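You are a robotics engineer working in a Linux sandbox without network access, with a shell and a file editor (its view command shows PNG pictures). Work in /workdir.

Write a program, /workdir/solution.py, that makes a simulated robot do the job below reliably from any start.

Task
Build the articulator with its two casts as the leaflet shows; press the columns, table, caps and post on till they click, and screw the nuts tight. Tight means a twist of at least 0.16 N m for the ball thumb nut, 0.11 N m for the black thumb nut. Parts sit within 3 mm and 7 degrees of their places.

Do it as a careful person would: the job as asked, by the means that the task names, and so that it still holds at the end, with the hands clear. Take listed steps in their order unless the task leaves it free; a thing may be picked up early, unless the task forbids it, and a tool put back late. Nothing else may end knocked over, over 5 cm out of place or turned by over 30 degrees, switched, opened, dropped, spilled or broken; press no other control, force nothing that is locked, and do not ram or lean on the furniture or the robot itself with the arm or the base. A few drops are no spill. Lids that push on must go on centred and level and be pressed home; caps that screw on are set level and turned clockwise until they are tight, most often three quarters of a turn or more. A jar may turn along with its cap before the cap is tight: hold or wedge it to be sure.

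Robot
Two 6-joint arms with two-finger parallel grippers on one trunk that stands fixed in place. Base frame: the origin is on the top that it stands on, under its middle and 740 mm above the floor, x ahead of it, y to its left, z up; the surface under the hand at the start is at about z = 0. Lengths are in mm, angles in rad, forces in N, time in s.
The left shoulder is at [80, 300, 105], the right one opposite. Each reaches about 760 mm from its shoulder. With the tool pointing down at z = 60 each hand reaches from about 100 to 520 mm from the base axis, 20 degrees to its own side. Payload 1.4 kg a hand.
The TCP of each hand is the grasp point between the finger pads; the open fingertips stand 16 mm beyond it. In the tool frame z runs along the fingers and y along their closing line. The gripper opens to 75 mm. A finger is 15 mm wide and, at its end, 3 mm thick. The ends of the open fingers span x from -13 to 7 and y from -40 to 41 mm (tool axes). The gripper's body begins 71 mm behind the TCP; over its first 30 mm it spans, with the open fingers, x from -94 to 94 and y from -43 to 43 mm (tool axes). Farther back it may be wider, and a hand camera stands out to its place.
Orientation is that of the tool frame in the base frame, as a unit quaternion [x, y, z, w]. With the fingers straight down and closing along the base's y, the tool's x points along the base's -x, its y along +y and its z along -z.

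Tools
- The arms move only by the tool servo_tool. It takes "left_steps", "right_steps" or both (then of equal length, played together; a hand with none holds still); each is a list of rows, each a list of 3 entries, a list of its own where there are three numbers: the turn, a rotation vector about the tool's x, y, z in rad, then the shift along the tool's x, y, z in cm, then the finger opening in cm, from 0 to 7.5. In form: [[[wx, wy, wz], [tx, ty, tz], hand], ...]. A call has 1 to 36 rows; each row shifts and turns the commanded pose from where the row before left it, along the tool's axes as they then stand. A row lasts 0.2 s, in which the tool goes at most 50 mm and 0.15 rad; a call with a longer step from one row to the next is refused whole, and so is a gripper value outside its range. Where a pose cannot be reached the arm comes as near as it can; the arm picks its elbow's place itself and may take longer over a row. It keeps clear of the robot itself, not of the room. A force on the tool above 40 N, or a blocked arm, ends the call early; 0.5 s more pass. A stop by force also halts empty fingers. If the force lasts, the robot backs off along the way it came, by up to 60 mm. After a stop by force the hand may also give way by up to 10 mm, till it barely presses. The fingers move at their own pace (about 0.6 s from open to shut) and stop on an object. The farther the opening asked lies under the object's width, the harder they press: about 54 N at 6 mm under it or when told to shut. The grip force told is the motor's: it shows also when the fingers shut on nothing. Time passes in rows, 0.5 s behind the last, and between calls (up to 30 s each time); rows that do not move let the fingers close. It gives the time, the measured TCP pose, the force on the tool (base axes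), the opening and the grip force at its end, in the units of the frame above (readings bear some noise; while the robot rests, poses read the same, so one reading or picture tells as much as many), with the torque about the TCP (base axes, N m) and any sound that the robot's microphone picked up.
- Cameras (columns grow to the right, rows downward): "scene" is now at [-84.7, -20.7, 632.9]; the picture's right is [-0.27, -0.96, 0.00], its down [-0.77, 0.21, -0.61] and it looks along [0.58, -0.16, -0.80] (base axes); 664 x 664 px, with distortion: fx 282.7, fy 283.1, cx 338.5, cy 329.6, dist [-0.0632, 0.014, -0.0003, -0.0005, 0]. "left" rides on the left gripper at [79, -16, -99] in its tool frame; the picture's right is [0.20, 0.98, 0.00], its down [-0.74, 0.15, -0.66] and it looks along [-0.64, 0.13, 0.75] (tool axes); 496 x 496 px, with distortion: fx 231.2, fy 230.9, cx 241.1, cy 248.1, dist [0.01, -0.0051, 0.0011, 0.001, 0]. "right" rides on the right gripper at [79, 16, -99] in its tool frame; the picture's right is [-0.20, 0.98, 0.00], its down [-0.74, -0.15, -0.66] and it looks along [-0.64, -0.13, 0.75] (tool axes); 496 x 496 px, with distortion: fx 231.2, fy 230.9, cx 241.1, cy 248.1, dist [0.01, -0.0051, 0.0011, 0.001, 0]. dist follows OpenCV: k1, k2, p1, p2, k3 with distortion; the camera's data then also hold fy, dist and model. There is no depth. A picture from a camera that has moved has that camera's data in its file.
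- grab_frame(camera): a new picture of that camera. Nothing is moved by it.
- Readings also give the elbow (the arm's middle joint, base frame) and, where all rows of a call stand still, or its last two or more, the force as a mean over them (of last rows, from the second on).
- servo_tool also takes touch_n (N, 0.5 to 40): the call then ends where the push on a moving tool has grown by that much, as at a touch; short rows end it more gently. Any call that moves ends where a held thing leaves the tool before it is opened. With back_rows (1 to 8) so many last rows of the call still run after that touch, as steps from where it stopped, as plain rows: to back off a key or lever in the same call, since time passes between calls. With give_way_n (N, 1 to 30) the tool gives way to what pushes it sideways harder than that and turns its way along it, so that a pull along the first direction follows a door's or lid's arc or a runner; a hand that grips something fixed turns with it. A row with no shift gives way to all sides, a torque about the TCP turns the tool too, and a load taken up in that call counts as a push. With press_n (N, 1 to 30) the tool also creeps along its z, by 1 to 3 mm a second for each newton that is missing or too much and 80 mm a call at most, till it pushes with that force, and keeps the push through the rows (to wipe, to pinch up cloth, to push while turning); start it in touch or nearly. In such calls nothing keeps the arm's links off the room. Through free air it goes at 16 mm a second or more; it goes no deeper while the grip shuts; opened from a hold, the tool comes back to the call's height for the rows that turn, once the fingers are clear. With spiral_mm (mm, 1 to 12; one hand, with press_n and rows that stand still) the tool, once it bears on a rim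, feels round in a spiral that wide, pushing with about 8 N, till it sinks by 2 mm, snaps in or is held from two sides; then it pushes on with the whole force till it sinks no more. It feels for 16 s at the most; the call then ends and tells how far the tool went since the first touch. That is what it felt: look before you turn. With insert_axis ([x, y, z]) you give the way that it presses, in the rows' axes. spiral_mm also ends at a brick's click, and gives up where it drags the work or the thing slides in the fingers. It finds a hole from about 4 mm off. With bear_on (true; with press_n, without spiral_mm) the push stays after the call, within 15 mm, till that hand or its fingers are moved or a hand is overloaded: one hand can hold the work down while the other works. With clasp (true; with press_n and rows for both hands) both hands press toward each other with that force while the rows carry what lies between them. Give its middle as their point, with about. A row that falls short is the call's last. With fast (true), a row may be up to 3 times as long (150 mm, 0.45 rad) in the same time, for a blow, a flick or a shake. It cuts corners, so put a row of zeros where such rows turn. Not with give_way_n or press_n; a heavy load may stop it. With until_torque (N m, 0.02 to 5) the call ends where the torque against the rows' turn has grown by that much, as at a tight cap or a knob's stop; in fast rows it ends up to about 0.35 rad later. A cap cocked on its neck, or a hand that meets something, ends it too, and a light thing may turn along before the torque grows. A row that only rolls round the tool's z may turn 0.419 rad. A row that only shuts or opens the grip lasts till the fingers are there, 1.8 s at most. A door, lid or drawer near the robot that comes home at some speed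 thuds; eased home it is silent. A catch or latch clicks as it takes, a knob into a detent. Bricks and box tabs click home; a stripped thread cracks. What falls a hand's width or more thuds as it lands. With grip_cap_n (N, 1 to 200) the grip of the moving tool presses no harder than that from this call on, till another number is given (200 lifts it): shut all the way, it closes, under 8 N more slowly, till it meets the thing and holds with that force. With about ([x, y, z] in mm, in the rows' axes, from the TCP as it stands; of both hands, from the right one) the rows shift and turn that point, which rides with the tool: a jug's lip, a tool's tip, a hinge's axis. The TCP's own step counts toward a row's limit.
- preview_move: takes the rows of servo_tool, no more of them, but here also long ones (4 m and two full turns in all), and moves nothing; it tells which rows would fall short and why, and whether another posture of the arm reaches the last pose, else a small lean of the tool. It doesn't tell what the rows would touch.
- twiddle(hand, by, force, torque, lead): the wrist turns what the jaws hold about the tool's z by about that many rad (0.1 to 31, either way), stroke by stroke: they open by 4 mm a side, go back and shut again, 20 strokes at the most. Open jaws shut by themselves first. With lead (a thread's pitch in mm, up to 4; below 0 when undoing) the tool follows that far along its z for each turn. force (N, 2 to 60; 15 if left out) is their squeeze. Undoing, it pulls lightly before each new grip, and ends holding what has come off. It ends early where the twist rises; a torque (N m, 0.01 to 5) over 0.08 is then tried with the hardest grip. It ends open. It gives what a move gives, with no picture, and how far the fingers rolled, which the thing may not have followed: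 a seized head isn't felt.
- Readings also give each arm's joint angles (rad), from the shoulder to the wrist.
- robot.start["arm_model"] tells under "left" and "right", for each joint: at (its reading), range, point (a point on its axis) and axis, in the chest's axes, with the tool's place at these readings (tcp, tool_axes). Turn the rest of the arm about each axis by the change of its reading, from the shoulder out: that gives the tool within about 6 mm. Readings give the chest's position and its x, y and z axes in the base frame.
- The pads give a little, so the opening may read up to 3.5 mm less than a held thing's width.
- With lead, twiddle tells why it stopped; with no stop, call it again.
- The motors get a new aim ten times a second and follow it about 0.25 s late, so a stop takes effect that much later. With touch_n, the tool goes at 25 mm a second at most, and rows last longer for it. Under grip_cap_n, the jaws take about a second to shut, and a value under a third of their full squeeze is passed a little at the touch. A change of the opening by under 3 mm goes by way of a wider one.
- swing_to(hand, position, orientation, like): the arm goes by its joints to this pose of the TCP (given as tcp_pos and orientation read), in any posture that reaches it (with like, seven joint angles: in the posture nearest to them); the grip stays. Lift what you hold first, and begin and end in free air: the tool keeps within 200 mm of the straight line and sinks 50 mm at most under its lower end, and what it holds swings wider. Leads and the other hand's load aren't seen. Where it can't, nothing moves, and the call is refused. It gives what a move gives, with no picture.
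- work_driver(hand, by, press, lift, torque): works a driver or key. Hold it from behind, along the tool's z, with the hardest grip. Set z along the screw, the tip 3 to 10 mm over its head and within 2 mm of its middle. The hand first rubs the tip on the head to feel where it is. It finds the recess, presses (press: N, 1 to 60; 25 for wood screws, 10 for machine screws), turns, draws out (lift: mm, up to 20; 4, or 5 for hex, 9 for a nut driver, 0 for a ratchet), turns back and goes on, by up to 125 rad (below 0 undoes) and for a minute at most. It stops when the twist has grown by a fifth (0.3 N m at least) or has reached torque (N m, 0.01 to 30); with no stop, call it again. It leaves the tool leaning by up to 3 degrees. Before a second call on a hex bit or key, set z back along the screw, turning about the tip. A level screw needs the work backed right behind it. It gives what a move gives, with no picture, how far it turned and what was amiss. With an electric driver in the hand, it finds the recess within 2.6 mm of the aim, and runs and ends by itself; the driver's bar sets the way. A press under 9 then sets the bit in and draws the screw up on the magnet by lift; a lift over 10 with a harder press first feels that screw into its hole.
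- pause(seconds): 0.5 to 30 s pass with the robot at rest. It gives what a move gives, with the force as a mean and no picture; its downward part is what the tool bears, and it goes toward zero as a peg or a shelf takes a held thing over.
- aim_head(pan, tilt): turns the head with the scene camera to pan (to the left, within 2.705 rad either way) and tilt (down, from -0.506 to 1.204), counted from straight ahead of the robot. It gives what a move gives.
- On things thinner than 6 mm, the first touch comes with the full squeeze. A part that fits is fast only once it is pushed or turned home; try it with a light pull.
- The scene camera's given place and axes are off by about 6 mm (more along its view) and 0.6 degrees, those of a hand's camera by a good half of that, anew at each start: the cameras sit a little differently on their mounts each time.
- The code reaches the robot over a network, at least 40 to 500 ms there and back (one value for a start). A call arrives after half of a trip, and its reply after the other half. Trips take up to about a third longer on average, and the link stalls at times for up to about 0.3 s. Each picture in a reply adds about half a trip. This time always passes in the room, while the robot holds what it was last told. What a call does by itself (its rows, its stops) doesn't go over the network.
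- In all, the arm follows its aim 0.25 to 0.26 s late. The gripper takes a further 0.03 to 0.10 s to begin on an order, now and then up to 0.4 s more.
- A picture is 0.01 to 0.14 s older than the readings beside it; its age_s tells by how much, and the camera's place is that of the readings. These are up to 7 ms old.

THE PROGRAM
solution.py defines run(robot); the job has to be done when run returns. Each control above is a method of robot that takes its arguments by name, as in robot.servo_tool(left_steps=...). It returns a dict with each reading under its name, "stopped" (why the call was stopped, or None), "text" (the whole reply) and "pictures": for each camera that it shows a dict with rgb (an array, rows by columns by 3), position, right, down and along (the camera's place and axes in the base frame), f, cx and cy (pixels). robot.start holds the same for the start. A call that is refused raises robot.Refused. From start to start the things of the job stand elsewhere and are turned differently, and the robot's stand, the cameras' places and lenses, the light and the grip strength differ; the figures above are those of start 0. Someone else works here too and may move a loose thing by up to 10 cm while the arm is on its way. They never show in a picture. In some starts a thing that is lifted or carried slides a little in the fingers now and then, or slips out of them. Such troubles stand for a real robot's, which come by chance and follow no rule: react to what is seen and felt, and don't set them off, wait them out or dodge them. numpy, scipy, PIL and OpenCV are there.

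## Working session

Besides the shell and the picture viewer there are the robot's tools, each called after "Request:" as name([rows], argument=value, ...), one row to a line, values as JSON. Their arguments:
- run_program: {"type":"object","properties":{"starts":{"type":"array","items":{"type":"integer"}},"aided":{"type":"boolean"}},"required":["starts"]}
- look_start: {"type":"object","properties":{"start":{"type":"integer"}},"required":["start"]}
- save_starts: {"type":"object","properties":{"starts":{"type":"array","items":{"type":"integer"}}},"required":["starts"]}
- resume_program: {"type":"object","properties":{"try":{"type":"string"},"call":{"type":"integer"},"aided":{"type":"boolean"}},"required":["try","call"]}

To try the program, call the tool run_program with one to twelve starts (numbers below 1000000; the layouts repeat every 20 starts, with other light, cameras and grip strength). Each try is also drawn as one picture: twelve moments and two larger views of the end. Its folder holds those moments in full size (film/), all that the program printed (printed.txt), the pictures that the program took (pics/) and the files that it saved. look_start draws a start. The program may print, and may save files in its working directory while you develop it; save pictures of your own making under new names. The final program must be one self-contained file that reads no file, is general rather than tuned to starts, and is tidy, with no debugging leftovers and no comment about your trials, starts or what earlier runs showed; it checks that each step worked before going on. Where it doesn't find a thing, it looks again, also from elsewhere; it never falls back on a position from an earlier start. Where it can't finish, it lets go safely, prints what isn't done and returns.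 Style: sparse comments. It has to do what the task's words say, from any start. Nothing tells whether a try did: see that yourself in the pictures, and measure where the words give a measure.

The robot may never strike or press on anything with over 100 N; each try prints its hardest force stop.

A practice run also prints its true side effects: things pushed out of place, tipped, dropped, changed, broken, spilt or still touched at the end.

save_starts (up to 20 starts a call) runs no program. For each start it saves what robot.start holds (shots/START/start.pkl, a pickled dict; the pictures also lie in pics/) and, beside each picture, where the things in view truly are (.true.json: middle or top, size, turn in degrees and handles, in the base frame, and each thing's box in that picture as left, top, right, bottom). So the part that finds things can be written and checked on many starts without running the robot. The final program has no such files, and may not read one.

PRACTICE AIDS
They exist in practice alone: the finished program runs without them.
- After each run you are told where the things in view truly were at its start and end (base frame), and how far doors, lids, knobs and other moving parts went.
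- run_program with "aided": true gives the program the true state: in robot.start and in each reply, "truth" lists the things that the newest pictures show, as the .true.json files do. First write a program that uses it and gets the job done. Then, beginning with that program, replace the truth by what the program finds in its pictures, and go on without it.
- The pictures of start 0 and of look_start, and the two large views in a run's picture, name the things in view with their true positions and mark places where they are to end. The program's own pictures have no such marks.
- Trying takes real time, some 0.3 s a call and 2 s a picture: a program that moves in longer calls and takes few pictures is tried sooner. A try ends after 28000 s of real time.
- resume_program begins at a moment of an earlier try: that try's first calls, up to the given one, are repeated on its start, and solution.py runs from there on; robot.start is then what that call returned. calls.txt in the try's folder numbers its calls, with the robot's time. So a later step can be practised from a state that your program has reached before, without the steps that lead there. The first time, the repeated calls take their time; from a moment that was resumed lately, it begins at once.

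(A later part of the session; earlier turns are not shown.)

```bash
cd /workdir; cat src/a_geom.py src/b_arm.py src/c_cam.py src/d_parts.py
```

```text
"""Builds the dental articulator of the leaflet.

Every part has a small solid model. The models' edges are fitted to the pictures in one Kalman
filter that also learns how far the arms and cameras lie from their readings.
Lengths are in mm. A part's frame has z up from its foot and x toward the articulator's hinge.
"""
from collections import namedtuple
from functools import cached_property, lru_cache
from itertools import product

import cv2
import numpy as np
from scipy.spatial import ConvexHull
from scipy.spatial.transform import Rotation

HANDS = ('left', 'right')
UP = np.array([0., 0., 1.])


# ---------------------------------------------------------------- rigid motions

def rot(vector):
    return cv2.Rodrigues(np.asarray(vector, float))[0]


def rotvec(matrix):
    return cv2.Rodrigues(matrix[:3, :3])[0].ravel()


def cross(a, b):
    return a[..., [1, 2, 0]] * b[..., [2, 0, 1]] - a[..., [2, 0, 1]] * b[..., [1, 2, 0]]


def pose(position=(0, 0, 0), matrix=None):
    T = np.eye(4)
    T[:3, 3] = position
    if matrix is not None:
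        T[:3, :3] = matrix
    return T


def flat(x=0., y=0., z=0., yaw=0.):
    return pose((x, y, z), rot(UP * yaw))


def inv(T):
    return pose(-T[:3, :3].T @ T[:3, 3], T[:3, :3].T)


def carry(T, points):
    return np.asarray(points, float) @ T[:3, :3].T + T[:3, 3]


def nudge(T, step):
    """T shifted by step[:3] and turned about its own origin by step[3:], both in outer axes."""
    return pose(T[:3, 3] + step[:3], rot(step[3:]) @ T[:3, :3])


def between(A, B):
    """The step that nudges A to B."""
    return np.concatenate([B[:3, 3] - A[:3, 3], rotvec(B[:3, :3] @ A[:3, :3].T)])


def skew(v):
    return np.array([[0, -v[2], v[1]], [v[2], 0, -v[0]], [-v[1], v[0], 0]])


def lever(offset):
    """Maps a step of a body about one point to the same step about a point at this offset."""
    A = np.eye(6)
    A[:3, 3:] = -skew(offset)
    return A


def turned(matrix):
    A = np.zeros((6, 6))
    A[:3, :3] = A[3:, 3:] = matrix[:3, :3]
    return A


def unit(v):
    return v / np.maximum(np.linalg.norm(v, axis=-1, keepdims=True), 1e-9)


def norm(v):
    return float(np.dot(v, v)) ** .5


def yaw_of(T):
    return np.arctan2(T[1, 0], T[0, 0])


def tilt_of(T):
    return np.arccos(np.clip(T[2, 2], -1, 1))


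def wrap(angle):
    return (angle + np.pi) % (2 * np.pi) - np.pi


# ---------------------------------------------------------------- solid models

def circle(radius, x=0., y=0., n=32):
    a = np.arange(n) * 2 * np.pi / n
    return np.c_[x + radius * np.cos(a), y + radius * np.sin(a)]


def rounded(x0, x1, y0, y1, radius):
    corners = ((x1, y1, -1, -1), (x0, y1, 1, -1), (x0, y0, 1, 1), (x1, y0, -1, 1))
    return np.array([(x + radius * (i + np.cos(a)), y + radius * (j + np.sin(a)))
                     for k, (x, y, i, j) in enumerate(corners)
                     for a in (k + np.linspace(0, 1, 5)) * np.pi / 2])


def mirrored(half):
    """A counter-clockwise outline from its left half, listed from the rear to the front."""
    return np.array(list(half) + [(x, -y) for x, y in half[::-1] if y], float)


def box(x0, x1, y0, y1, z0, z1):
    return np.array(list(product((x0, x1), (y0, y1), (z0, z1))), float)


def thinned(points, cell):
    return np.unique(np.floor(points / cell), axis=0, return_index=True)[1]


Solid = namedtuple('Solid', 'planes middle radius colour hull pad')


class Shape:
    """Convex solids, and sample points on every edge that a picture could show."""

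    def __init__(self, spacing=2.):
        self.spacing, self.solids, self.rows = spacing, [], [np.empty((0, 13))]

    def hull(self, points, colour='black', pad=0.):
        """A convex solid; pad is the room that it wants around it."""
        hull = ConvexHull(points)
        middle = (hull.min_bound + hull.max_bound) / 2
        self.solids.append(Solid(np.unique(np.round(hull.equations, 5), axis=0), middle,
                                 np.linalg.norm(hull.points - middle, axis=1).max(), colour, hull, pad))
        return self

    def edges(self, a, b, n1, n2, sharp):
        """Edges from a to b between faces n1 and n2; blunt ones show only on the outline."""
        a, b, n1, n2 = np.broadcast_arrays(*map(np.atleast_2d, (a, b, n1, n2)))
        length = np.linalg.norm(b - a, axis=1)
        count = np.ceil(length / self.spacing).astype(int)
        i = np.repeat(np.arange(len(a)), count)
        share = (np.arange(len(i)) - (np.cumsum(count) - count)[i] + 0.5) / count[i]
        self.rows.append(np.c_[a[i] + (b - a)[i] * share[:, None], ((b - a) / count[:, None])[i],
                               n1[i], n2[i], np.broadcast_to(sharp, len(a))[i]])
        return self

    def loft(self, levels, colour, rims=None):
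        """A solid through outlines [(z, polygon)]; rims lists the outlines that show as edges."""
        V = np.array([np.c_[p, np.full(len(p), z)] for z, p in levels])
        ahead = np.roll(V, -1, axis=1)
        faces = unit(cross(ahead[:-1] - V[:-1] + ahead[1:] - V[1:], V[1:] - V[:-1]))
        ends = np.broadcast_to(UP, (1,) + V.shape[1:])
        stack = np.concatenate([-ends, faces, ends])
        for k in range(len(V)):
            if rims is None or k in rims:
                self.edges(V[k], ahead[k], stack[k], stack[k + 1], True)
            elif 0 < k < len(V) - 1 or k == len(V) - 1:
                self.edges(V[k], ahead[k], stack[k], stack[k + 1], False)
        for k, side in enumerate(faces):
            self.edges(V[k], V[k + 1], np.roll(side, 1, axis=0), side, False)
        return self.hull(V.reshape(-1, 3), colour)

    def prism(self, outline, z0, z1, colour, rims=None):
        return self.loft([(z0, outline), (z1, outline)], colour, rims)

    def lathe(self, profile, colour, x=0., y=0., rims=None):
        n = 32 if max(r for r, _ in profile) > 5 else 16
        return self.loft([(z, circle(r, x, y, n)) for r, z in profile], colour, rims)

    def rod(self, radius, z0, z1, colour, x=0., y=0., rims=None):
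        return self.lathe([(radius, z0), (radius, z1)], colour, x, y, rims)

    def peg(self, radius, z0, z1, x=0., y=0., colour='steel', nose=3.):
        return self.lathe([(radius, z0), (radius, z1 - nose), (radius * .5, z1)], colour, x, y, rims=())

    def mark(self, outline, z):
        a = np.c_[outline, np.full(len(outline), z)]
        return self.edges(a, np.roll(a, -1, axis=0), UP, UP, True)

    def hole(self, radius, z, x=0., y=0.):
        return self.mark(circle(radius, x, y, 16 if radius < 6 else 40), z)

    def done(self):
        rows = np.concatenate(self.rows)
        self.point, self.step, self.n1, self.n2 = (rows[:, i:i + 3] for i in (0, 3, 6, 9))
        self.sharp = rows[:, 12] > 0
        self.corners = np.concatenate([s.hull.points for s in self.solids])
        self.low, self.high = self.corners.min(0), self.corners.max(0)
        self.middle = (self.low + self.high) / 2
        self.radius = np.linalg.norm(self.corners - self.middle, axis=1).max()
        return self

    @cached_property
    def skin(self):
        """Points all over the surface, their normals and their colours."""
        found, chance = [], np.random.default_rng(0)
        for k, solid in enumerate(self.solids):
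            a, b, c = solid.hull.points[solid.hull.simplices].transpose(1, 0, 2)
            area = np.linalg.norm(cross(b - a, c - a), axis=1) / 2
            i = chance.choice(len(area), int(area.sum() / self.spacing ** 2) + 8, p=area / area.sum())
            u, v, w = chance.dirichlet(np.ones(3), len(i)).T[..., None]
            found.append(np.c_[u * a[i] + v * b[i] + w * c[i], solid.hull.equations[i, :3], np.full(len(i), k)])
        found = np.concatenate(found)
        for solid in self.solids:
            found = found[((found[:, :3] + .3 * found[:, 3:6]) @ solid.planes[:, :3].T + solid.planes[:, 3]).max(1) > 0]
        found = found[thinned(found[:, :3], 2 * self.spacing)]
        return found[:, :3], found[:, 3:6], np.array([s.colour for s in self.solids])[found[:, 6].astype(int)]

    @cached_property
    def colour(self):
        """The colour that shows most from above."""
        colours, counts = np.unique(self.skin[2][self.skin[1][:, 2] > -.5], return_counts=True)
        return colours[counts.argmax()]

    @cached_property
    def cloud(self):
        points = np.r_[self.corners, self.point, self.skin[0]]
        return points[thinned(points, 2 * self.spacing)]

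    def showing(self, eye):
        """Indices of the samples that lie on an edge as seen from eye."""
        view = unit(eye - self.point)
        a, b = (self.n1 * view).sum(1), (self.n2 * view).sum(1)
        return np.flatnonzero((a * b < 0) | (self.sharp & (a > .1) & (b > .1)))

    def hides(self, eye, points, margin=-0.25):
        """Which of the points the shape hides from eye."""
        hidden = np.zeros(len(points), bool)
        ray = points - eye
        way = unit(ray)

        def near(index, middle, radius):
            along = way[index] @ (middle - eye)
            return index[(middle - eye) @ (middle - eye) - along ** 2 < (radius + max(margin, 0)) ** 2]

        close = near(np.arange(len(points)), self.middle, self.radius)
        for planes, middle, radius, *_ in self.solids if len(close) else ():
            i = near(close, middle, radius)
            if len(i):
                rate = ray[i] @ planes[:, :3].T
                t = (margin - planes[:, :3] @ eye - planes[:, 3]) / np.where(abs(rate) < 1e-9, 1e-9, rate)
                enter = np.where(rate < -1e-9, t, 0).max(1)
                hidden[i] |= (enter > 0) & (enter < np.where(rate >= -1e-9, t, 1).min(1, initial=1))
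        return hidden

    def distance(self, points, reach=25.):
        """A lower bound of the points' least distance from the padded shape."""
        least = reach
        points = points[((points > self.low - reach - 10) & (points < self.high + reach + 10)).all(1)]
        for solid in self.solids if len(points) else ():
            near = points[((points - solid.middle) ** 2).sum(1) < (solid.radius + solid.pad + max(least, 0)) ** 2]
            if len(near):
                least = min(least, (near @ solid.planes[:, :3].T + solid.planes[:, 3]).max(1).min() - solid.pad)
        return least

# ---------------------------------------------------------------- arm kinematics

class Chain:
    """The six turning joints of one arm."""
    JOINTS = [0, 1, 3, 4, 5, 6]
    MASSES = np.array([1.4, 1., .8, .8]) * (np.arange(6)[:, None] <= (1, 2, 3, 5))

    def __init__(self, model, chest):
        self.at, self.range, self.point, axis = (np.array(model[k], float)[self.JOINTS]
                                                 for k in ('at', 'range', 'point', 'axis'))
        self.axis, self.point = unit(axis), self.point + chest
        u, _, v = np.linalg.svd(np.array(model['tool_axes'], float).T)
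        self.tool = pose(np.array(model['tcp']) + chest, u @ v)
        self.twist = np.zeros((6, 4, 4))
        self.twist[:, :3, :3], self.twist[:, :3, 3] = [skew(a) for a in self.axis], cross(self.point, self.axis)

    def forward(self, q):
        """The tool's pose, its Jacobian, and a point on each joint's axis."""
        angle = (q - self.at)[:, None, None]
        links = np.eye(4) + np.sin(angle) * self.twist + (1 - np.cos(angle)) * (self.twist @ self.twist)
        for i in range(1, 6):
            links[i] = links[i - 1] @ links[i]
        axes = (links[:, :3, :3] @ self.axis[:, :, None])[..., 0]
        points = (links[:, :3, :3] @ self.point[:, :, None])[..., 0] + links[:, :3, 3]
        T = links[5] @ self.tool
        return T, np.concatenate([cross(axes, T[:3, 3] - points).T, axes.T]), points

    def solve(self, T, q=None):
        """Joint angles for the pose, or None where the arm is too short."""
        if q is None:
            q = np.array([0, .3, 1.6, 1., np.pi / 2, 0])
            out = carry(T, (-43, 0, -167)) - self.point[0]
            q[0] = np.arctan2(out[1], out[0]) * self.axis[0, 2]
            now, J, _ = self.forward(q)
            x = T[:3, 0] - J[3:, 5] * (J[3:, 5] @ T[:3, 0])
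            q[5] = np.arctan2(cross(now[:3, 0], x) @ J[3:, 5], now[:3, 0] @ x)
        for _ in range(16):
            now, J, _ = self.forward(q)
            error = between(now, T)
            if norm(error[:3]) < .02 and norm(error[3:]) < 1e-4:
                return q if q[2] > .3 else None
            step = np.linalg.solve(J + 1e-6 * np.eye(6), error)
            if q[2] < .1:
                break
            q = q + step * min(1, .5 / abs(step).max())
        return None

    def room(self, q):
        """How far the joints are from their ends."""
        return -1. if q is None else min((q - self.range[:, 0]).min(), (self.range[:, 1] - q).min())

    def weight(self, q):
        """Roughly the torque of gravity on each joint, in N m."""
        T, J, points = self.forward(q)
        centres = np.array([(points[1] + points[2]) / 2, (points[2] + points[3]) / 2, points[4], carry(T, (-43, 0, -90))])
        return (cross(self.MASSES @ centres - self.MASSES.sum(1)[:, None] * points, UP) * J[3:].T).sum(1) * -.0098

# ---------------------------------------------------------------- pictures

# Redness and yellowness with their spreads, and the range of brightness, in the light that makes the board BOARD_COLOUR.
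TINTS = {'black': (1, -1.5, 2.2, 3, 0, 62), 'blue': (-10, -40, 5, 11, 10, 110), 'board': (-3, -9, 2.2, 3, 35, 110),
         'brass': (6, 17, 4, 8, 18, 170), 'green': (-24, 8, 7, 4.5, 20, 170), 'orange': (20, 25, 6, 7, 35, 180),
         'pink': (27, 7, 7, 4.5, 25, 160), 'red': (37, 18, 11, 6.5, 10, 140), 'sand': (4, 12, 2.5, 4, 55, 200),
         'sky': (-3, -6, 3, 5, 30, 180), 'steel': (0, -2.5, 3, 3.5, 45, 300), 'teal': (-25, -15, 8, 4.5, 25, 180),
         'white': (0, -1, 2.5, 3.5, 62, 300), 'wood': (7.5, 11, 2.2, 3.5, 40, 150), 'yellow': (6, 31, 4, 8, 50, 190)}
BOARD_COLOUR = np.array([62., 70., 88.])


class Picture:
    """One camera frame with its lens, and the edge measures that the fitting needs."""
    BINS = 8

    def __init__(self, data):
        self.rgb = np.asarray(data['rgb'])
        self.size = self.rgb.shape[0]
        self.focal = np.array([data['f'], data.get('fy', data['f'])])
        self.centre = np.array([data['cx'], data['cy']])
        self.dist = np.array(data.get('dist', np.zeros(5)), float)
        u, _, v = np.linalg.svd(np.array([data['right'], data['down'], data['along']], float).T)
        self.told = pose(data['position'], u @ v)
        self.image = cv2.GaussianBlur(self.rgb.astype(np.float32), (0, 0), 0.6)
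        self.balance(np.array([128, 130, 134]) / np.median(self.image[::4, ::4].reshape(-1, 3), axis=0))

    def project(self, local):
        x, y = np.moveaxis(local[..., :2] / np.maximum(local[..., 2:], 1.), -1, 0)
        k1, k2, p1, p2, _ = self.dist
        r2 = np.minimum(x * x + y * y, 4.)
        gain = 1 + r2 * (k1 + k2 * r2)
        return np.stack([x * gain + 2 * p1 * x * y + p2 * (r2 + 2 * x * x),
                         y * gain + p1 * (r2 + 2 * y * y) + 2 * p2 * x * y], -1) * self.focal + self.centre

    def inside(self, pixels, border=5):
        return ((pixels > border) & (pixels < self.size - 1 - border)).all(-1)

    def sample(self, pixels, how=cv2.INTER_LINEAR):
        grid = np.asarray(pixels, np.float32)
        grid = grid.reshape(len(grid), -1, 2)
        out = [cv2.remap(self.image, g, None, how, borderMode=cv2.BORDER_REPLICATE)
               for g in np.array_split(grid, len(grid) // 30000 + 1)]
        return np.concatenate(out).reshape(np.shape(pixels)[:-1] + (3,))

    def cells(self, pixels):
        u, v = np.moveaxis(np.clip(pixels + .5, 0, self.size - 1).astype(np.int32), -1, 0)
        return v * self.size + u

    def balance(self, gain):
        r, g, b = (self.image * gain.astype(np.float32)).reshape(-1, 3).T
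        total = r + g + b
        self.hues, self.maps = (100 * (r - g) / (total + 30), 50 * (r + g - 2 * b) / (total + 30), total / 3), {}

    def tint(self, colour):
        """How well every pixel fits a colour (0 to 1)."""
        if colour not in self.maps:
            (a, b, light), (a0, b0, da, db, dark, bright) = self.hues, TINTS[colour]
            off = ((a - a0) / da) ** 2 + ((b - b0) / db) ** 2 + (np.maximum(np.maximum(dark - light, light - bright), 0) / 8) ** 2
            self.maps[colour] = 1 / (1 + (off / 3) ** 2)
        return self.maps[colour]

    def tint_score(self, pixels, colours):
        cells = self.cells(pixels)
        return sum(self.tint(c)[cells[..., colours == c]].sum(-1) for c in set(colours)) / max(len(colours), 1)

    def edge_score(self, pixels, normals, weights, blur):
        bins = np.rint(np.arctan2(normals[..., 1], normals[..., 0]) / np.pi * self.BINS).astype(np.int32) % self.BINS
        return self.edge_map(blur).ravel()[bins * self.size ** 2 + self.cells(pixels)] @ (weights / weights.sum())

    def edge_map(self, blur):
        """For each edge direction, how much every pixel looks like such an edge (0 to 1)."""
        if blur not in self.maps:
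            gx, gy = (cv2.Sobel(self.image, cv2.CV_32F, *d, scale=1 / 8) for d in ((1, 0), (0, 1)))
            xx, xy, yy = (gx * gx).sum(2), (gx * gy).sum(2), (gy * gy).sum(2)
            size = np.sqrt(xx + yy)
            around = cv2.dilate(size, np.ones((3, 3)))
            strength = size / (around + 4) * (size / (around + 1e-3)) ** 2
            angle = np.arctan2(2 * xy, xx - yy)
            layers = [strength * np.maximum(np.cos(angle - k * 2 * np.pi / self.BINS), 0) ** 2
                      for k in range(self.BINS)]
            grow = np.ones((2 * int(blur // 2) + 1,) * 2)
            self.maps[blur] = np.array([cv2.GaussianBlur(cv2.dilate(m.astype(np.float32), grow), (0, 0), .7 * blur)
                                        for m in layers])
        return self.maps[blur]

    def find_edges(self, pixels, normals, reach):
        """Offset along each normal to the likeliest edge, its strength and its step in brightness."""
        offsets = np.arange(-reach - 1, reach + 1.01, 0.5)
        along = normals[:, ::-1] * (1, -1)
        line = pixels[:, None] + offsets[None, :, None] * normals[:, None]
        profile = sum(self.sample(line + s * along[:, None], cv2.INTER_CUBIC) for s in (-.7, .7)) / 2
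        slope = profile[:, 2:] - profile[:, :-2]
        size = np.linalg.norm(slope, axis=2)
        mid, before, after = size[:, 1:-1], size[:, :-2], size[:, 2:]
        offsets = offsets[2:-2]
        peak = np.where((mid >= before) & (mid > after), mid, 0)
        k = (np.sqrt(peak) * np.exp(-.5 * (offsets / (.6 * reach)) ** 2)).argmax(1)
        i = np.arange(len(k))
        bend = np.minimum(before[i, k] + after[i, k] - 2 * mid[i, k], -1e-6)
        offset = offsets[k] + np.clip(.25 * (before[i, k] - after[i, k]) / bend, -.25, .25)
        near, far = profile[i, np.maximum(k - 1, 0)], profile[i, np.minimum(k + 5, profile.shape[1] - 1)]
        contrast = (far - near).sum(1) / ((far + near).sum(1) + 1)
        return offset, peak[i, k], contrast



# ---------------------------------------------------------------- the kit and the hands

PLATE = mirrored([(27.4, 22), (17.95, 31.9), (-7.95, 27.9), (-23.35, 14.95), (-27.35, 0)])
ARCH = mirrored([(21.8, 24.5), (-7.5, 13.7), (-12, 10.4), (-14.8, 6.2), (-16, 2)])
SIDES = (1, -1)


def ridge(shape, half_width, z0, z1, colour, rims):
    """Adds a band that follows the dental arch."""
    way = unit(np.diff(ARCH, axis=0))
    normal = np.c_[way[:, 1], -way[:, 0]]
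    mitre = (normal[1:] + normal[:-1]) / (1 + (normal[1:] * normal[:-1]).sum(1))[:, None]
    out = np.r_[normal[:1], mitre, normal[-1:]] * half_width
    line = {(side, z): np.c_[ARCH + side * out, np.full(len(ARCH), z)] for side in SIDES for z in (z0, z1)}
    for i in range(len(way)):
        shape.hull(np.concatenate([points[i:i + 2] for points in line.values()]), colour)
    for (side, z), points in line.items() if rims else ():
        shape.edges(points[:-1], points[1:], side * np.c_[normal, np.zeros(len(way))], UP * np.sign(z - (z0 + z1) / 2), True)
    return shape


def base_shape():
    shape = Shape().prism(rounded(-21.3, 21.3, -74.8, 74.8, 8.6), 0, 17.4, 'white')
    shape.prism(mirrored([(-21.3, 45.7), (-79.7, 35.9), (-135.1, 20)]), 0, 17.4, 'white')
    for side, colour in zip(SIDES, ('red', 'blue')):
        shape.rod(14.5, 17, 17.5, colour, 0, 55 * side, rims=()).hole(14.5, 17.5, 0, 55 * side)
        shape.peg(4, 17.4, 31, 0, 55 * side)
    return shape.peg(3.6, 17.4, 25, -42).peg(2.6, 17.4, 25, -76).peg(3, 17.4, 26, -118)


def column_shape(colour):
    return Shape().rod(9.35, 0, 66.7, colour).peg(3, 66.7, 86)


def bar_shape():
    shape = Shape().prism(rounded(-10.9, 10.9, -67.9, 67.9, 6), 0, 10, 'steel')
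    for y in (-55, -28, 28, 55):
        shape.hole(3.6, 10, 0, y)
    return shape


def ball_nut_shape():
    ball = [(5 * np.cos(a), 27.5 + 5 * np.sin(a)) for a in np.linspace(-1, 1.45, 9)]
    shape = Shape().rod(11.65, 0, 12.7, 'brass').lathe([(5.4, 12.7), (2.9, 16)], 'steel', rims=(0,))
    return shape.rod(2.8, 16, 23.3, 'steel', rims=()).lathe(ball, 'steel', rims=())


def green_shape():
    shape = Shape().prism(PLATE, 0, 8.7, 'green').hole(4.2, 8.7, 18).hole(3.2, 8.7, -16)
    return shape.peg(3.1, 8.7, 15.8, 8, 16, 'green').peg(3.1, 8.7, 15.8, 8, -16, 'green')


def lower_shape():
    shape = Shape().prism(PLATE, 0, 14.4, 'white').prism(PLATE, 14.4, 27.2, 'sand', rims=(1,))
    return ridge(shape, 4.5, 27.2, 40, 'sand', False)


def upper_shape():
    shape = Shape().prism(PLATE, 12.7, 25.1, 'sky').prism(PLATE, 25.1, 39.6, 'white', rims=(1,))
    shape.peg(3.1, 39.6, 47, 8, 16, 'white').peg(3.1, 39.6, 47, 8, -16, 'white')
    return ridge(shape, 4.5, 0, 12.7, 'sky', False)


def orange_shape():
    shape = Shape().prism(PLATE, 0, 8.7, 'orange').hole(3.5, 8.7, 8, 16).hole(3.5, 8.7, 8, -16)
    return shape.peg(3, 8.7, 16.7, 19).peg(2.5, 8.7, 27, -5.6, nose=1)


def frame_shape():
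    shape = Shape().prism(mirrored([(13, 67.9), (-13, 67.9)]), 0, 10, 'steel')
    shape.prism(mirrored([(-13, 22), (-129.9, 11.9)]), 0, 10, 'steel')
    shape.rows = [rows[(abs(rows[:, 0] + 13) > .01) | (abs(rows[:, 1]) > 21.99)] for rows in shape.rows]
    for side in SIDES:
        shape.prism(rounded(-12.5, 12.5, 55 * side - 12.5, 55 * side + 12.5, 1.5), 10, 16.5, 'black')
        shape.peg(3, 16.5, 24.5, 0, 55 * side).hole(3.1, 10, 0, 28 * side)
    return shape.peg(3, 10, 18).hole(4, 10, -41).hole(4, 10, -66).hole(4.6, 10, -118)


def lock_pin_shape():
    return Shape().rod(6.9, 41, 57, 'yellow').lathe([(1.2, 0), (2.4, 3), (2.4, 41)], 'steel', rims=())


def incisal_pin_shape():
    shape = Shape().lathe([(1.5, 0), (3.9, 6), (3.9, 104)], 'steel', rims=())
    return shape.rod(6.9, 104, 122, 'steel').peg(3, 122, 130)


def knob_shape(radius, height, colour, chamfer=.05):
    return Shape().lathe([(radius, 0), (radius, height - chamfer), (radius - chamfer, height)], colour, rims=(0, 2))


# A grip is its middle (x, y), the heights that the pads may cover, the closing direction (None: any) and the width.
Grip = namedtuple('Grip', 'x y low high way width')
# A part sits at seat on another, meets it depth mm earlier, and looks the same in so many turns (0: round).
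Part = namedtuple('Part', 'shape on seat depth joint turns grips')


def round_part(shape, on, seat, depth, joint, low, high, width):
    return Part(shape.done(), on, seat, depth, joint, 0, [Grip(0, 0, low, high, None, width)])


def plate_part(shape, on, seat, depth, low, high):
    return Part(shape.done(), on, seat, depth, 'rest', 1, [Grip(8, 0, low, high, np.pi / 2, 63.8), Grip(0, 0, low, high, 0, 55)])


PARTS = {
    'red column': round_part(column_shape('red'), 'base', (0, 55, 18.3), 13, 'click', 40, 66, 18.8),
    'blue column': round_part(column_shape('blue'), 'base', (0, -55, 18.3), 13, 'click', 40, 66, 18.8),
    'cross bar': Part(bar_shape().done(), 'base', (0, 0, 85.8), 18.3, 'rest', 2, [Grip(0, 0, 1.8, 10, 0, 22)]),
    'left ball nut': round_part(ball_nut_shape(), 'red column', (0, 0, 77.7), 8.3, 'screw', 2.5, 12.5, 23.3),
    'right ball nut': round_part(ball_nut_shape(), 'blue column', (0, 0, 77.7), 8.3, 'screw', 2.5, 12.5, 23.3),
    'green plate': plate_part(green_shape(), 'base', (-60, 0, 18), 7.5, 1.8, 8.7),
    'incisal table': round_part(knob_shape(15.9, 11.8, 'black', 1), 'base', (-118, 0, 18), 8.5, 'click', 2, 11, 32),
    'lower cast': plate_part(lower_shape(), 'green plate', (0, 0, 8.8), 7.2, 12, 27),
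    'wax bite': Part(ridge(Shape(), 7.85, 0, 11, 'pink', True).done(), 'lower cast', (-1.5, 0, 36), 4, 'rest', 1,
                     [Grip(8, 19.4 * side, 2, 11, 1.924 * side, 15.8) for side in SIDES]),
    'upper cast': plate_part(upper_shape(), 'lower cast', (0, 0, 43), 4, 22, 39),
    'orange plate': plate_part(orange_shape(), 'upper cast', (0, 0, 39.7), 7.4, 1.8, 8.7),
    'upper frame': Part(frame_shape().done(), 'base', (0, 0, 118), 18, 'rest', 1, [Grip(-36, 0, 2, 10, np.pi / 2, 41)]),
    'black nut': round_part(knob_shape(14.6, 13.7, 'black', .75), 'orange plate', (-5.8, 0, 18.7), 8.3, 'screw', 2.5, 13, 29.3),
    'post': round_part(knob_shape(7.47, 32.9, 'white'), 'upper frame', (0, 0, 10), 8, 'click', 14, 32, 15),
    'left teal cap': round_part(knob_shape(11.05, 11.9, 'teal', .65), 'upper frame', (0, 55, 16.5), 8, 'click', 2, 11, 22.3),
    'right teal cap': round_part(knob_shape(11.05, 11.9, 'teal', .65), 'upper frame', (0, -55, 16.5), 8, 'click', 2, 11, 22.3),
    'incisal pin': round_part(incisal_pin_shape(), 'upper frame', (-118, 0, -88.4), 98.4, 'pin', 105, 122, 13.8),
    'left lock pin': round_part(lock_pin_shape(), 'upper frame', (0, 28, -31), 41, 'pin', 44, 57, 13.8),
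    'right lock pin': round_part(lock_pin_shape(), 'upper frame', (0, -28, -31), 41, 'pin', 44, 57, 13.8),
    'red cap': round_part(knob_shape(8.87, 11.9, 'red'), 'incisal pin', (0, 0, 122), 8, 'click', 2, 11, 17.8),
}
BOARD = Shape(5).prism(rounded(-149.6, 149.6, -349.6, 349.6, 12), -8, 0, 'board').done()
SHAPES = {'board': BOARD, 'base': base_shape().done(), 'rack': Shape().prism(rounded(-12, 12, -55, 55, 3.3), 0, 34, 'wood').done(),
          **{name: part.shape for name, part in PARTS.items()}}
TURNS = {'board': 2, 'base': 1, 'rack': 2, **{name: part.turns for name, part in PARTS.items()}}
PINS = [name for name, part in PARTS.items() if part.joint == 'pin']
RACK_HOLES = (-40, 0, 40)

FINGER = ((16.3, -4.7, 2.6), (2.9, -17, 4.9), (-11.6, -27, 7.4), (-49.4, -54, 23.3), (-60, -64, 26))


@lru_cache(None)
def hand_shape(hand, gap):
    """The gripper with its camera in the tool frame; the edges are the fingers' outlines."""
    shape, eye = Shape(), np.array([79., -16. if hand == 'left' else 16., -99.])
    for side in SIDES:
        slices = [box(back, 6.2, side * gap / 2, side * (gap / 2 + thick), z, z) for z, back, thick in FINGER]
        for near, far, pad in zip(slices, slices[1:], (0, 1.5, 2.5, 4)):
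            shape.hull(np.r_[near, far], pad=pad)
        outline = np.array([(-26, 0, -10.1), (-17, 0, 2.9), (-4.7, 0, 16.3), (5, 0, 16.3), (6, 2.6, 16.3),
                            (6.35, 7.4, -11.65), (6.2, 23.3, -49.4)]) * (1, side, 1) + (0, side * gap / 2, 0)
        i = np.array([0, 1, 3, 4, 5])
        shape.edges(outline[i], outline[i + 1], unit(eye), unit(eye), True)
    shape.hull(box(-88, 7, -gap / 2 - 26, gap / 2 + 26, -72, -59), pad=4).hull(box(-94, 8, -43, 43, -101, -59), pad=4)
    shape.hull(box(-80, -6, -37, 37, -215, -101), pad=8)
    shape.hull(np.r_[box(-17, 17, -18, 18, -22, 14) + eye, box(-6, -6, -12, 12, -150, -110)], pad=8)
    return shape.done()
```

```bash
cd /workdir; cat src/e_world.py src/f_view.py
```

```text
# ---------------------------------------------------------------- the filter

def spread(shift, lift, tip, twist):
    """Standard deviations of a pose step: sideways, up, tipping and about the upright."""
    return np.array([shift, shift, lift, tip, tip, twist], float)


class Node:
    """A pose in the frame of a parent, with six error states from index on."""

    def __init__(self, name, index, shape=None):
        self.name, self.shape, self.states = name, shape, slice(index, index + 6)
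        self.parent, self.local, self.known = None, np.eye(4), False


class World:
    """Where the things, hands and cameras truly are, with one covariance over all of it."""
    PLAY = np.array([.002, .002, .0025, .003, .003, .003])

    def __init__(self, start, shapes):
        names = list(shapes) + ['scene'] + [hand + end for hand in HANDS for end in (' camera', ' foot')]
        self.nodes = {name: Node(name, 6 * i, shapes.get(name)) for i, name in enumerate(names)}
        self.errors = {hand: slice(6 * len(names) + 18 * i, 6 * len(names) + 18 * i + 18) for i, hand in enumerate(HANDS)}
        self.size = 6 * len(names) + 36
        self.cover = np.zeros((self.size, self.size))
        self.chains = {hand: Chain(start['arm_model'][hand], np.array(start['chest position'])) for hand in HANDS}
        self.joint_errors = {hand: np.zeros((3, 6)) for hand in HANDS}
        self.q, self.read, self.gap, self.mounts, self.located = {}, {}, {}, {}, {}
        self.sense(start)
        for hand in HANDS:
            self.joint_errors[hand][1, 3] = .005
            self.loosen(hand + ' foot', (8, 4, 3, .008, .014, 0), self.chains[hand].point[1])
            sigma = np.r_[.012, .018, .02, .038, .03, .04, 0, .0007, .0015, .006, .005, 0, self.PLAY]
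            self.cover[self.errors[hand], self.errors[hand]] = np.diag(sigma ** 2)
            self.mounts[hand] = inv(self.read[hand]) @ Picture(start['pictures'][hand]).told
            self.put(hand + ' camera', hand, self.mounts[hand], (3.2, 2.2, 3.4, .005, .005, .005))

    def sense(self, reply):
        for hand in HANDS:
            self.q.setdefault(hand, np.array(reply[hand + '_joint angles'])[Chain.JOINTS])
            T = pose(reply[hand + '_tcp_pos'], Rotation.from_quat(reply[hand + '_orientation']).as_matrix())
            self.follow(hand, T, np.array(reply[hand + '_joint angles'])[Chain.JOINTS])
            self.gap[hand] = reply[hand + '_finger_gap']

    def follow(self, hand, T, q):
        """Takes in a read pose. What the joints err beyond offset and sag fades as they travel."""
        exact = self.chains[hand].solve(T, q)
        q = exact if exact is not None and abs(exact - q).max() < .1 else q
        travel = abs(q - self.q[hand])
        keep = np.exp(-travel / .4 - travel.max() / .6 - .05 * (travel.max() > .002))
        play = np.arange(self.errors[hand].stop - 6, self.errors[hand].stop)
        self.joint_errors[hand] = self.joint_errors[hand] * [np.ones(6), np.ones(6), keep]
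        self.cover[play] *= keep[:, None]
        self.cover[:, play] *= keep
        self.cover[play, play] += self.PLAY ** 2 * (1 - keep ** 2)
        self.read[hand], self.q[hand], self.located = T, q, {}

    def joints(self, hand, T, near=None):
        """The joint readings at which the hand truly has the pose T; None out of reach."""
        q = self.chains[hand].solve(inv(self.nodes[hand + ' foot'].local) @ T, near)
        return None if q is None else q - self.slack(hand, q - self.joint_errors[hand][0])

    def tool(self, hand, q):
        """The true pose of the hand at the joint readings q, and its joints' places."""
        foot = self.nodes[hand + ' foot'].local
        T, _, joints = self.chains[hand].forward(q + self.slack(hand, q))
        return foot @ T, carry(foot, joints)

    def slack(self, hand, q):
        """How far the joints truly stand from the readings q."""
        offset, sag, play = self.joint_errors[hand]
        return offset + sag * self.chains[hand].weight(q) + play * np.exp(-abs(q - self.q[hand]).max() / .4)

    def at(self, name):
        return self.locate(name)[0]

    def locate(self, name):
        """The pose in the base frame and its Jacobian over the states."""
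        if name not in self.located:
            self.located[name] = self.work_out(name)
        return self.located[name]

    def work_out(self, name):
        J = np.zeros((6, self.size))
        if name is None:
            return np.eye(4), J
        if name in HANDS:
            q, chain = self.q[name], self.chains[name]
            T, Jq, _ = chain.forward(q + self.slack(name, q))
            foot, J = self.locate(name + ' foot')
            J = lever(foot[:3, :3] @ T[:3, 3]) @ J
            J[:, self.errors[name]] = turned(foot) @ np.c_[Jq, Jq * chain.weight(q), Jq]
            return foot @ T, J
        node = self.nodes[name]
        parent, J = self.locate(node.parent)
        T = parent @ node.local
        J = lever(T[:3, 3] - parent[:3, 3]) @ J
        J[:, node.states] = turned(parent)
        return T, J

    def relative(self, name, parent):
        (T, J), (P, Jp) = self.locate(name), self.locate(parent)
        return inv(P) @ T, turned(P).T @ (J - lever(T[:3, 3] - P[:3, 3]) @ Jp)

    def doubt(self, name, parent):
        J = self.relative(name, parent)[1]
        return np.sqrt(np.maximum(((J @ self.cover) * J).sum(1), 0))

    def put(self, name, parent, local, sigma):
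        node = self.nodes[name]
        node.parent, node.local, node.known, self.located = parent, local, True, {}
        self.cover[node.states] = self.cover[:, node.states] = 0
        self.loosen(name, sigma)

    def forget(self, name):
        """Marks a thing as missing; it keeps its last place as a hint."""
        self.attach(name, 'board')
        self.nodes[name].known = False

    def loosen(self, name, sigma, about=(0, 0, 0)):
        node = self.nodes[name]
        A = lever(-node.local[:3, :3] @ np.asarray(about, float))
        self.cover[node.states, node.states] += A @ np.diag(np.square(sigma)) @ A.T

    def loosen_alone(self, name, sigma):
        """Loosens a thing without what lies on it."""
        children = [n for n, node in self.nodes.items() if node.parent == name]
        for child in children:
            self.attach(child, None)
        self.loosen(name, sigma)
        for child in children:
            self.attach(child, name)

    def attach(self, name, parent):
        node = self.nodes[name]
        node.local, J = self.relative(name, parent)
        node.parent, self.located = parent, {}
        self.cover[node.states] = J @ self.cover
        self.cover[:, node.states] = self.cover @ J.T

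    def expect(self, name, parent, local, sigma):
        """Takes in that name lies about there in the parent's frame."""
        now, J = self.relative(name, parent)
        gain = self.cover @ J.T @ np.linalg.inv(J @ self.cover @ J.T + np.diag(np.square(sigma)))
        self.apply(gain @ between(now, local))
        self.cover = self.cover - gain @ J @ self.cover

    def apply(self, step):
        self.located = {}
        for node in self.nodes.values():
            node.local = nudge(node.local, step[node.states])
        for hand in HANDS:
            self.joint_errors[hand] = self.joint_errors[hand] + step[self.errors[hand]].reshape(3, 6)

    def save(self):
        return [(n.parent, n.local, n.known) for n in self.nodes.values()], dict(self.joint_errors), self.cover.copy()

    def restore(self, saved):
        for node, state in zip(self.nodes.values(), saved[0]):
            node.parent, node.local, node.known = state
        self.joint_errors, self.cover, self.located = dict(saved[1]), saved[2].copy(), {}

    def things(self):
        return [name for name, node in self.nodes.items() if node.shape and self.known(name)]

    def known(self, name):
        return name not in self.nodes or (self.nodes[name].known and self.known(self.nodes[name].parent))

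    def root(self, name):
        """The loose thing that name is a part of, or lies on."""
        parent = self.nodes[name].parent if name in self.nodes else None
        return self.root(parent) if parent in SHAPES and parent != 'board' else name

    def family(self, name):
        return [name] + [kin for n, node in self.nodes.items() if node.parent == name and node.known and node.shape for kin in self.family(n)]

    def shape(self, name):
        return hand_shape(name, round(self.gap[name])) if name in HANDS else self.nodes[name].shape

    def rods(self, hand, q=None):
        """The arm's links, each as two ends and a radius."""
        p = self.tool(hand, self.q[hand] if q is None else q)[1]
        return [(p[0] - 60 * UP, p[1], 50), (p[1], p[2], 45), (p[2], p[3], 45), (p[3], p[5], 42)]

    def limbs(self, hand):
        shape, ball = Shape(8), unit(np.r_[box(-1, 1, -1, 1, -1, 1), np.eye(3), -np.eye(3)])
        for a, b, radius in self.rods(hand):
            shape.hull(np.r_[a + (radius + 12) * ball, b + (radius + 12) * ball])
        return shape.done()


# ---------------------------------------------------------------- fitting pictures

Edges = namedtuple('Edges', 'pixel normal length move outward')
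Match = namedtuple('Match', 'edge length tint share')


def weighted(matches):
    matches = list(matches)
    return sum(m.edge * m.length for m in matches) / max(sum(m.length for m in matches), 1)


def matched(match):
    return match is not None and match.edge > .62 and match.tint > .3


def telling(match):
    """Whether enough of a thing should show to say that it is not there."""
    return match is not None and match.share > .45 and match.length > 70


class View:
    """Fits the things to one picture and so corrects the world."""

    def __init__(self, world, camera, data):
        self.world, self.picture, self.hand = world, Picture(data), camera if camera in HANDS else None
        self.camera, self.matches = camera + ' camera' if self.hand else camera, {}
        if self.hand:
            world.follow(camera, self.picture.told @ inv(world.mounts[camera]), world.q[camera])
        elif not world.known(camera):
            world.put(camera, None, self.picture.told, (4, 4, 4, .006, .006, .006))
        self.arms = [(world.limbs(hand), np.eye(4), 5) for hand in HANDS if hand != camera]
        self.balance()

    def balance(self):
        """Sets the picture's colours right by the board."""
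        if self.world.known('board'):
            points = carry(self.world.at('board'), BOARD.skin[0][BOARD.skin[1][:, 2] > .9][::4])
            points = points[self.clear(points)]
            if len(points) > 12:
                self.picture.balance(BOARD_COLOUR / np.median(self.picture.sample(self.pixels(points)), axis=0))

    def pixels(self, points):
        return self.picture.project(carry(inv(self.world.at(self.camera)), points))

    def clear(self, points, without=None):
        """Which of the points the camera sees."""
        world, C = self.world, self.world.at(self.camera)
        local = carry(inv(C), points)
        seen = (local[:, 2] > 25) & (np.hypot(local[:, 0], local[:, 1]) < 1.75 * local[:, 2])
        seen &= self.picture.inside(self.picture.project(local))
        blockers = [(world.shape(n), world.at(n), -.25) for n in world.things() if n not in ('board', without)]
        blockers += [(world.shape(h), world.at(h), 1.2 if h == self.hand else 8) for h in HANDS if h != without]
        for shape, T, margin in blockers + self.arms:
            i, back = np.flatnonzero(seen), inv(T)
            if len(i):
                seen[i] = ~shape.hides(carry(back, C[:3, 3]), carry(back, points[i]), margin)
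        return seen

    def visible(self, names):
        """For each thing the edge samples and skin samples that should show, and their share of all."""
        world, eye, samples, points = self.world, self.world.at(self.camera)[:3, 3], [], []
        for name in names:
            T, shape = world.at(name), world.shape(name)
            near = carry(inv(T), eye)
            skin = np.flatnonzero((unit(near - shape.skin[0]) * shape.skin[1]).sum(1) > .35)
            samples += [shape.showing(near), skin[:0] if name in HANDS + ('board',) else skin[::len(skin) // 120 + 1]]
            points += [carry(T, shape.point[samples[-2]]), carry(T, shape.skin[0][samples[-1]])]
        seen = self.clear(np.concatenate(points), self.hand if self.hand in names else None)
        seen = np.split(seen, np.cumsum([len(i) for i in samples]))
        return {name: (samples[2 * k][seen[2 * k]], samples[2 * k + 1][seen[2 * k + 1]], seen[2 * k].mean())
                for k, name in enumerate(names) if seen[2 * k].sum() >= 12}

    def motion(self, T, local):
        """Pixels of a thing's points, and how they move with a step of its pose T (camera axes)."""
        points = carry(T, local)
        pixel = self.picture.project(points)
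        slope = (self.picture.project(points[:, None] + .1 * np.eye(3)) - pixel[:, None]).transpose(0, 2, 1) * 10
        return pixel, np.concatenate([slope, cross((points - T[:3, 3])[:, None], slope)], 2)

    def edges(self, shape, T, index):
        pixel, move = self.motion(T, shape.point[index])
        along, outward = (np.einsum('nij,nj->ni', move[:, :, :3], v @ T[:3, :3].T)
                          for v in (shape.step[index], unit(shape.n1[index] + shape.n2[index])))
        normal = unit(along[:, ::-1] * (1, -1))
        return Edges(pixel, normal, np.minimum(np.linalg.norm(along, axis=1), 4), move, (outward * normal).sum(1))

    def search(self, shown, cover, chance):
        """A beam search along the directions in which the things' place in the picture is least sure.
        Returns the step of the states and what stays of their covariance, or None where they are sure."""
        world, lines, skins = self.world, [], []
        values, vectors = np.linalg.eigh(cover)
        root = vectors * np.sqrt(np.maximum(values, 0))
        for name, (index, skin, _) in shown.items():
            (T, J), shape = world.relative(name, self.camera), world.shape(name)
            edges, (spots, shift) = self.edges(shape, T, index), self.motion(T, shape.skin[0][skin])
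            lines.append((edges.pixel, edges.normal, edges.length, edges.move @ (J @ root)))
            skins.append((spots, shape.skin[2][skin], shift @ (J @ root)))
        lines, skins = ([np.concatenate(c) for c in zip(*rows)] for rows in (lines, skins))
        pixel, normal, length, move = (c[np.random.default_rng(0).permutation(len(c))[:300]] for c in lines)
        spots, colours, shift = (c[np.random.default_rng(0).permutation(len(c))[:120]] for c in skins)
        across = np.einsum('ni,nik->nk', normal, move) * np.sqrt(length / length.sum())[:, None]
        sizes, ways = (part[:7] for part in np.linalg.svd(across, full_matrices=False)[1:])
        if sizes[0] < .9:
            return None
        move, shift = ((m @ ways.T).reshape(-1, len(ways)).T.astype(np.float32) for m in (move, shift))
        best, width = np.zeros((1, len(ways))), np.full(len(ways), 1.1)
        for blur, keep in ((6, 200), (6, 200), (3, 150), (3, 100), (1.5, 40), (1.5, 10), (1.5, 1)):
            if sizes[0] > 1.2 * blur or blur < 2:
                count = int(np.clip(np.prod(np.maximum(3 * sizes / blur, 1)) * 6, 300, 3500))
                trials = np.r_[best, best[chance.integers(len(best), size=count)] + chance.normal(size=(count, len(ways))) * width]
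                score = self.picture.edge_score(pixel + (trials @ move).reshape(len(trials), -1, 2), normal, length, blur)
                score += .4 * self.picture.tint_score(spots + (trials @ shift).reshape(len(trials), -1, 2), colours)
                best = trials[np.argsort(.003 * (trials ** 2).sum(1) - score)[:keep]]
                width = np.minimum(.45 * blur / np.maximum(sizes, 1e-6), .5)
        left = np.minimum((.1 * sizes[0] + .5) / np.maximum(sizes, 1e-6), 1)
        taken = root @ (ways * np.sqrt(1 - left ** 2)[:, None]).T
        return root @ (best[0] @ ways), cover - taken @ taken.T

    def measure(self, name, shown, reach):
        """What a thing's edges tell of its pose in the camera's frame: information and pull."""
        (T, J), shape, (index, skin, share) = self.world.relative(name, self.camera), self.world.shape(name), shown
        edges = self.edges(shape, T, index)
        offset, strength, contrast = self.picture.find_edges(edges.pixel, edges.normal, reach)
        offset = offset + .2 * np.tanh(2 * contrast)
        A = np.c_[np.einsum('ni,nij->nj', edges.normal, edges.move), np.tanh(2 * contrast), edges.outward]
        weight = edges.length * 1.2 * strength ** 2 / (strength ** 2 + 100) / (1 + (offset / (reach / 3.5)) ** 2) ** 2
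        H, pull = A.T @ (A * weight[:, None]), A.T @ (weight * offset)
        biases = H[:6, 6:] @ np.linalg.inv(H[6:, 6:] + np.diag([1 / .15 ** 2, 1 / .12 ** 2]))
        H, pull = H[:6, :6] - biases @ H[6:, :6], pull[:6] - biases @ pull[6:]
        grain = .25 * norm(carry(T, shape.middle)) / self.picture.focal[0]
        flaws = np.linalg.inv(np.eye(6) + H * np.square(np.r_[[grain] * 3, [.001 + .5 * grain / shape.radius] * 3]))
        length = edges.length.sum() + 1e-6
        tint = self.picture.tint_score(self.picture.project(carry(T, shape.skin[0][skin])), shape.skin[2][skin])
        match = Match(edges.length @ ((abs(offset) < 1) & (strength > 3)) / length, length, tint if len(skin) else 1., share)
        return J, flaws @ H, flaws @ pull, match

    def fit(self, names, boldness=1.5, seed=0):
        """Updates the world with these things' edges, and returns how well each matched."""
        world, total, chance = self.world, np.zeros(self.world.size), np.random.default_rng(seed)
        rough, shown = world.cover * boldness, self.visible(names)
        for _ in range(2):
            found = self.search(shown, rough, chance) if shown else None
            if found is None:
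                break
            step, rough = found
            world.apply(step)
            total += step
            shown = self.visible(names)
        if not shown:
            return {}
        for reach in (3.5, 3, 2.3, 2):
            found = {name: self.measure(name, samples, reach) for name, samples in shown.items()}
            J = np.concatenate([f[0] for f in found.values()])
            HJ = np.concatenate([f[1] @ f[0] for f in found.values()])
            pull = np.concatenate([f[2] for f in found.values()])
            reachable = world.cover @ J.T
            gain = np.linalg.solve((np.eye(len(J)) + HJ @ reachable).T, reachable.T).T
            step = gain @ (pull + HJ @ total) - total
            world.apply(step)
            total += step
        cover = world.cover - gain @ HJ @ world.cover
        world.cover = (cover + cover.T) / 2
        return {name: f[3] for name, f in found.items()}

    def quality(self, matches):
        """How well the picture matched, leaving out one loose thing that may have been moved."""
        roots = {name: self.world.root(name) for name in matches}
        rests = [[m for name, m in matches.items() if roots[name] != root] for root in set(roots.values()) - {'board'}]
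        return max([weighted(matches.values())] + [weighted(rest) - .08 for rest in rests if sum(m.length for m in rest) > 400])

    def best_fit(self, names, good=.78, least=.6, tries=(1.5, 3, 8)):
        """Fits more boldly till the match is good. A poor match leaves the world as it was."""
        before, best = self.world.save(), None
        for seed, boldness in enumerate(tries):
            self.world.restore(before)
            matches = self.fit(names, boldness, seed)
            if best is None or self.quality(matches) > best[0] + .02:
                best = self.quality(matches), matches, self.world.save()
            if best[0] >= good or not matches:
                break
        self.world.restore(best[2] if best[0] >= least else before)
        return best[1]

    def find_board(self):
        """Finds the place where a rectangle of the board's size covers most of its colour."""
        cell, best = 6, (0, None)
        grid = np.stack(np.meshgrid(np.arange(40, 660, cell), np.arange(-620, 620, cell), -BOARD.low[2], indexing='ij'), -1)[:, :, 0]
        points = grid.reshape(-1, 3)
        evidence = (self.picture.tint('board')[self.picture.cells(self.pixels(points))] - .25) * self.clear(points)
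        offsets = np.stack(np.meshgrid(*[np.arange(-64, 65) * cell] * 2, 0, indexing='ij'), -1)[:, :, 0]
        for yaw in np.arange(-np.pi / 2, np.pi / 2, .025):
            inside = (abs(carry(flat(yaw=-yaw), offsets))[..., :2] < BOARD.high[:2]).all(-1).astype(float)
            score = cv2.filter2D(evidence.reshape(grid.shape[:2]), -1, inside, borderType=cv2.BORDER_CONSTANT) / inside.sum()
            if score.max() > best[0]:
                best = score.max(), flat(*points[score.argmax()], yaw)
        if best[0] > .08:
            self.world.put('board', None, best[1], spread(50, .5, .002, .2))
            self.world.expect('board', self.camera, self.world.relative('board', self.camera)[0], (3, 3, 3, .01, .01, .01))
            self.balance()
        return best[0] > .08

    def guesses(self, name, rest, spots):
        """Likely poses of a thing that rests at one of the spots, by its main colour and its upper edges."""
        shape, picture, floor = self.world.shape(name), self.picture, self.world.at('board')
        core = carry(rest, shape.skin[0])[shape.skin[2] == shape.colour]
        core = core[np.random.default_rng(0).permutation(len(core))[:36]]
        anchor = core[np.linalg.norm(core - core.mean(0), axis=1).argmin()]
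        rim = shape.showing(carry(inv(rest), (0, 0, 1e4)))
        rim = rim[np.random.default_rng(0).permutation(len(rim))[:90]]
        rim, along = carry(rest, shape.point[rim]), unit(shape.step[rim]) @ rest[:3, :3].T
        if TURNS[name] == 0 and abs(rest[2, 2]) > .9:
            anchor, yaws = np.array([0, 0, core[:, 2].mean()]), [0.]
        else:
            yaws = np.arange(0, 2 * np.pi / max(TURNS[name], 1), min(5.5 / shape.radius, .25))
        marks = carry(floor, spots + anchor * UP)
        keep = np.flatnonzero(picture.tint(shape.colour)[picture.cells(self.pixels(marks))] > (.3 if yaws[-1] else .1))
        spots = spots[keep[self.clear(marks[keep])]]
        seen_from, found = inv(self.world.at(self.camera)) @ floor, []
        spots_seen = carry(seen_from, spots).astype(np.float32)
        for yaw in yaws if len(spots) else ():
            swing = flat(yaw=yaw) @ pose(anchor * (-1, -1, 0))

            def pixels(local, where):
                offsets = carry(swing, local) @ seen_from[:3, :3].T
                return picture.project(spots_seen[where, None] + offsets.astype(np.float32))

            tint = picture.tint(shape.colour)[picture.cells(pixels(core, slice(None)))].mean(1)
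            top = np.argsort(-tint)[:300]
            ends = pixels(rim, top)
            normals = (pixels(rim + along, top) - ends)[..., ::-1] * (1, -1)
            score = tint[top] * (picture.edge_score(ends, normals, np.ones(len(rim)), 3) + .1)
            found += [(score[k], pose(spots[top[k]]) @ swing @ rest) for k in np.argsort(-score)[:40]]
        return found

    def crowded(self, name, T):
        """Whether another thing already takes up that place."""
        world, points = self.world, carry(T, self.world.shape(name).cloud[::3])
        return any(world.shape(other).distance(carry(inv(world.at(other)), points), 1) < -3
                   for other in world.things() if other != 'board' and world.root(other) != world.root(name))

    def candidates(self, name, beyond):
        """Where a missing thing may be: in the rack, on the board or, with beyond, beside it."""
        world, shape = self.world, self.world.shape(name)
        if name in PINS:
            taken = [world.relative(pin, 'rack')[0][:3, 3] for pin in PINS if world.known(pin)]
            for T in [flat(0, y) for y in RACK_HOLES] if world.known('rack') else ():
                if all(norm(p - T[:3, 3]) > 12 for p in taken):
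                    yield 'rack', T, spread(.3, .2, .03, 0)
            return
        spots = np.array(list(product(range(-248, 249, 4), range(-448, 449, 4), (0.,))))
        outside = (abs(spots[:, :2]) > BOARD.high[:2]).any(1)
        spots = spots[outside] + BOARD.low[2] * UP if beyond else spots[~outside]
        found, tried = sorted(self.guesses(name, np.eye(4), spots), key=lambda guess: -guess[0]), []
        for score, T in found:
            if len(tried) == 4 or score < max(.65 * found[0][0], .15):
                return
            if all(norm(step[:3]) + norm(step[3:]) * shape.radius > 14 for step in (between(T, other) for other in tried)):
                tried.append(T)
                yield 'board', T, spread(3, .05, .001, min(3 / shape.radius, .15) * bool(TURNS[name]))

    def find(self, names, beyond=False):
        """Looks all over the picture for things that are missing. Of things that look alike, the best
        match is settled first."""
        world, names = self.world, list(names)
        while names:
            before, best = world.save(), (0,)
            for name in names:
                for parent, local, sigma in list(self.candidates(name, beyond)):
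                    world.put(name, parent, local, sigma)
                    if parent == 'rack':
                        world.loosen(name, spread(0, 0, .025, 0), (0, 0, 20))
                    matches = {} if self.crowded(name, world.at(name)) else self.fit(world.family(name))
                    match, edge = matches.get(name), weighted(matches.values())
                    if match and edge > .7 + .1 * beyond and match.tint > .45 and match.share > .4 and not self.crowded(name, world.at(name)):
                        if edge + .5 * match.tint + .3 * match.share > best[0]:
                            best = edge + .5 * match.tint + .3 * match.share, name, world.save(), match
                    world.restore(before)
                    if best[0] > 1.5 and len(names) == 1:
                        break
            if not best[0]:
                return
            world.restore(best[2])
            names.remove(best[1])
            self.matches[best[1]] = best[3]
```

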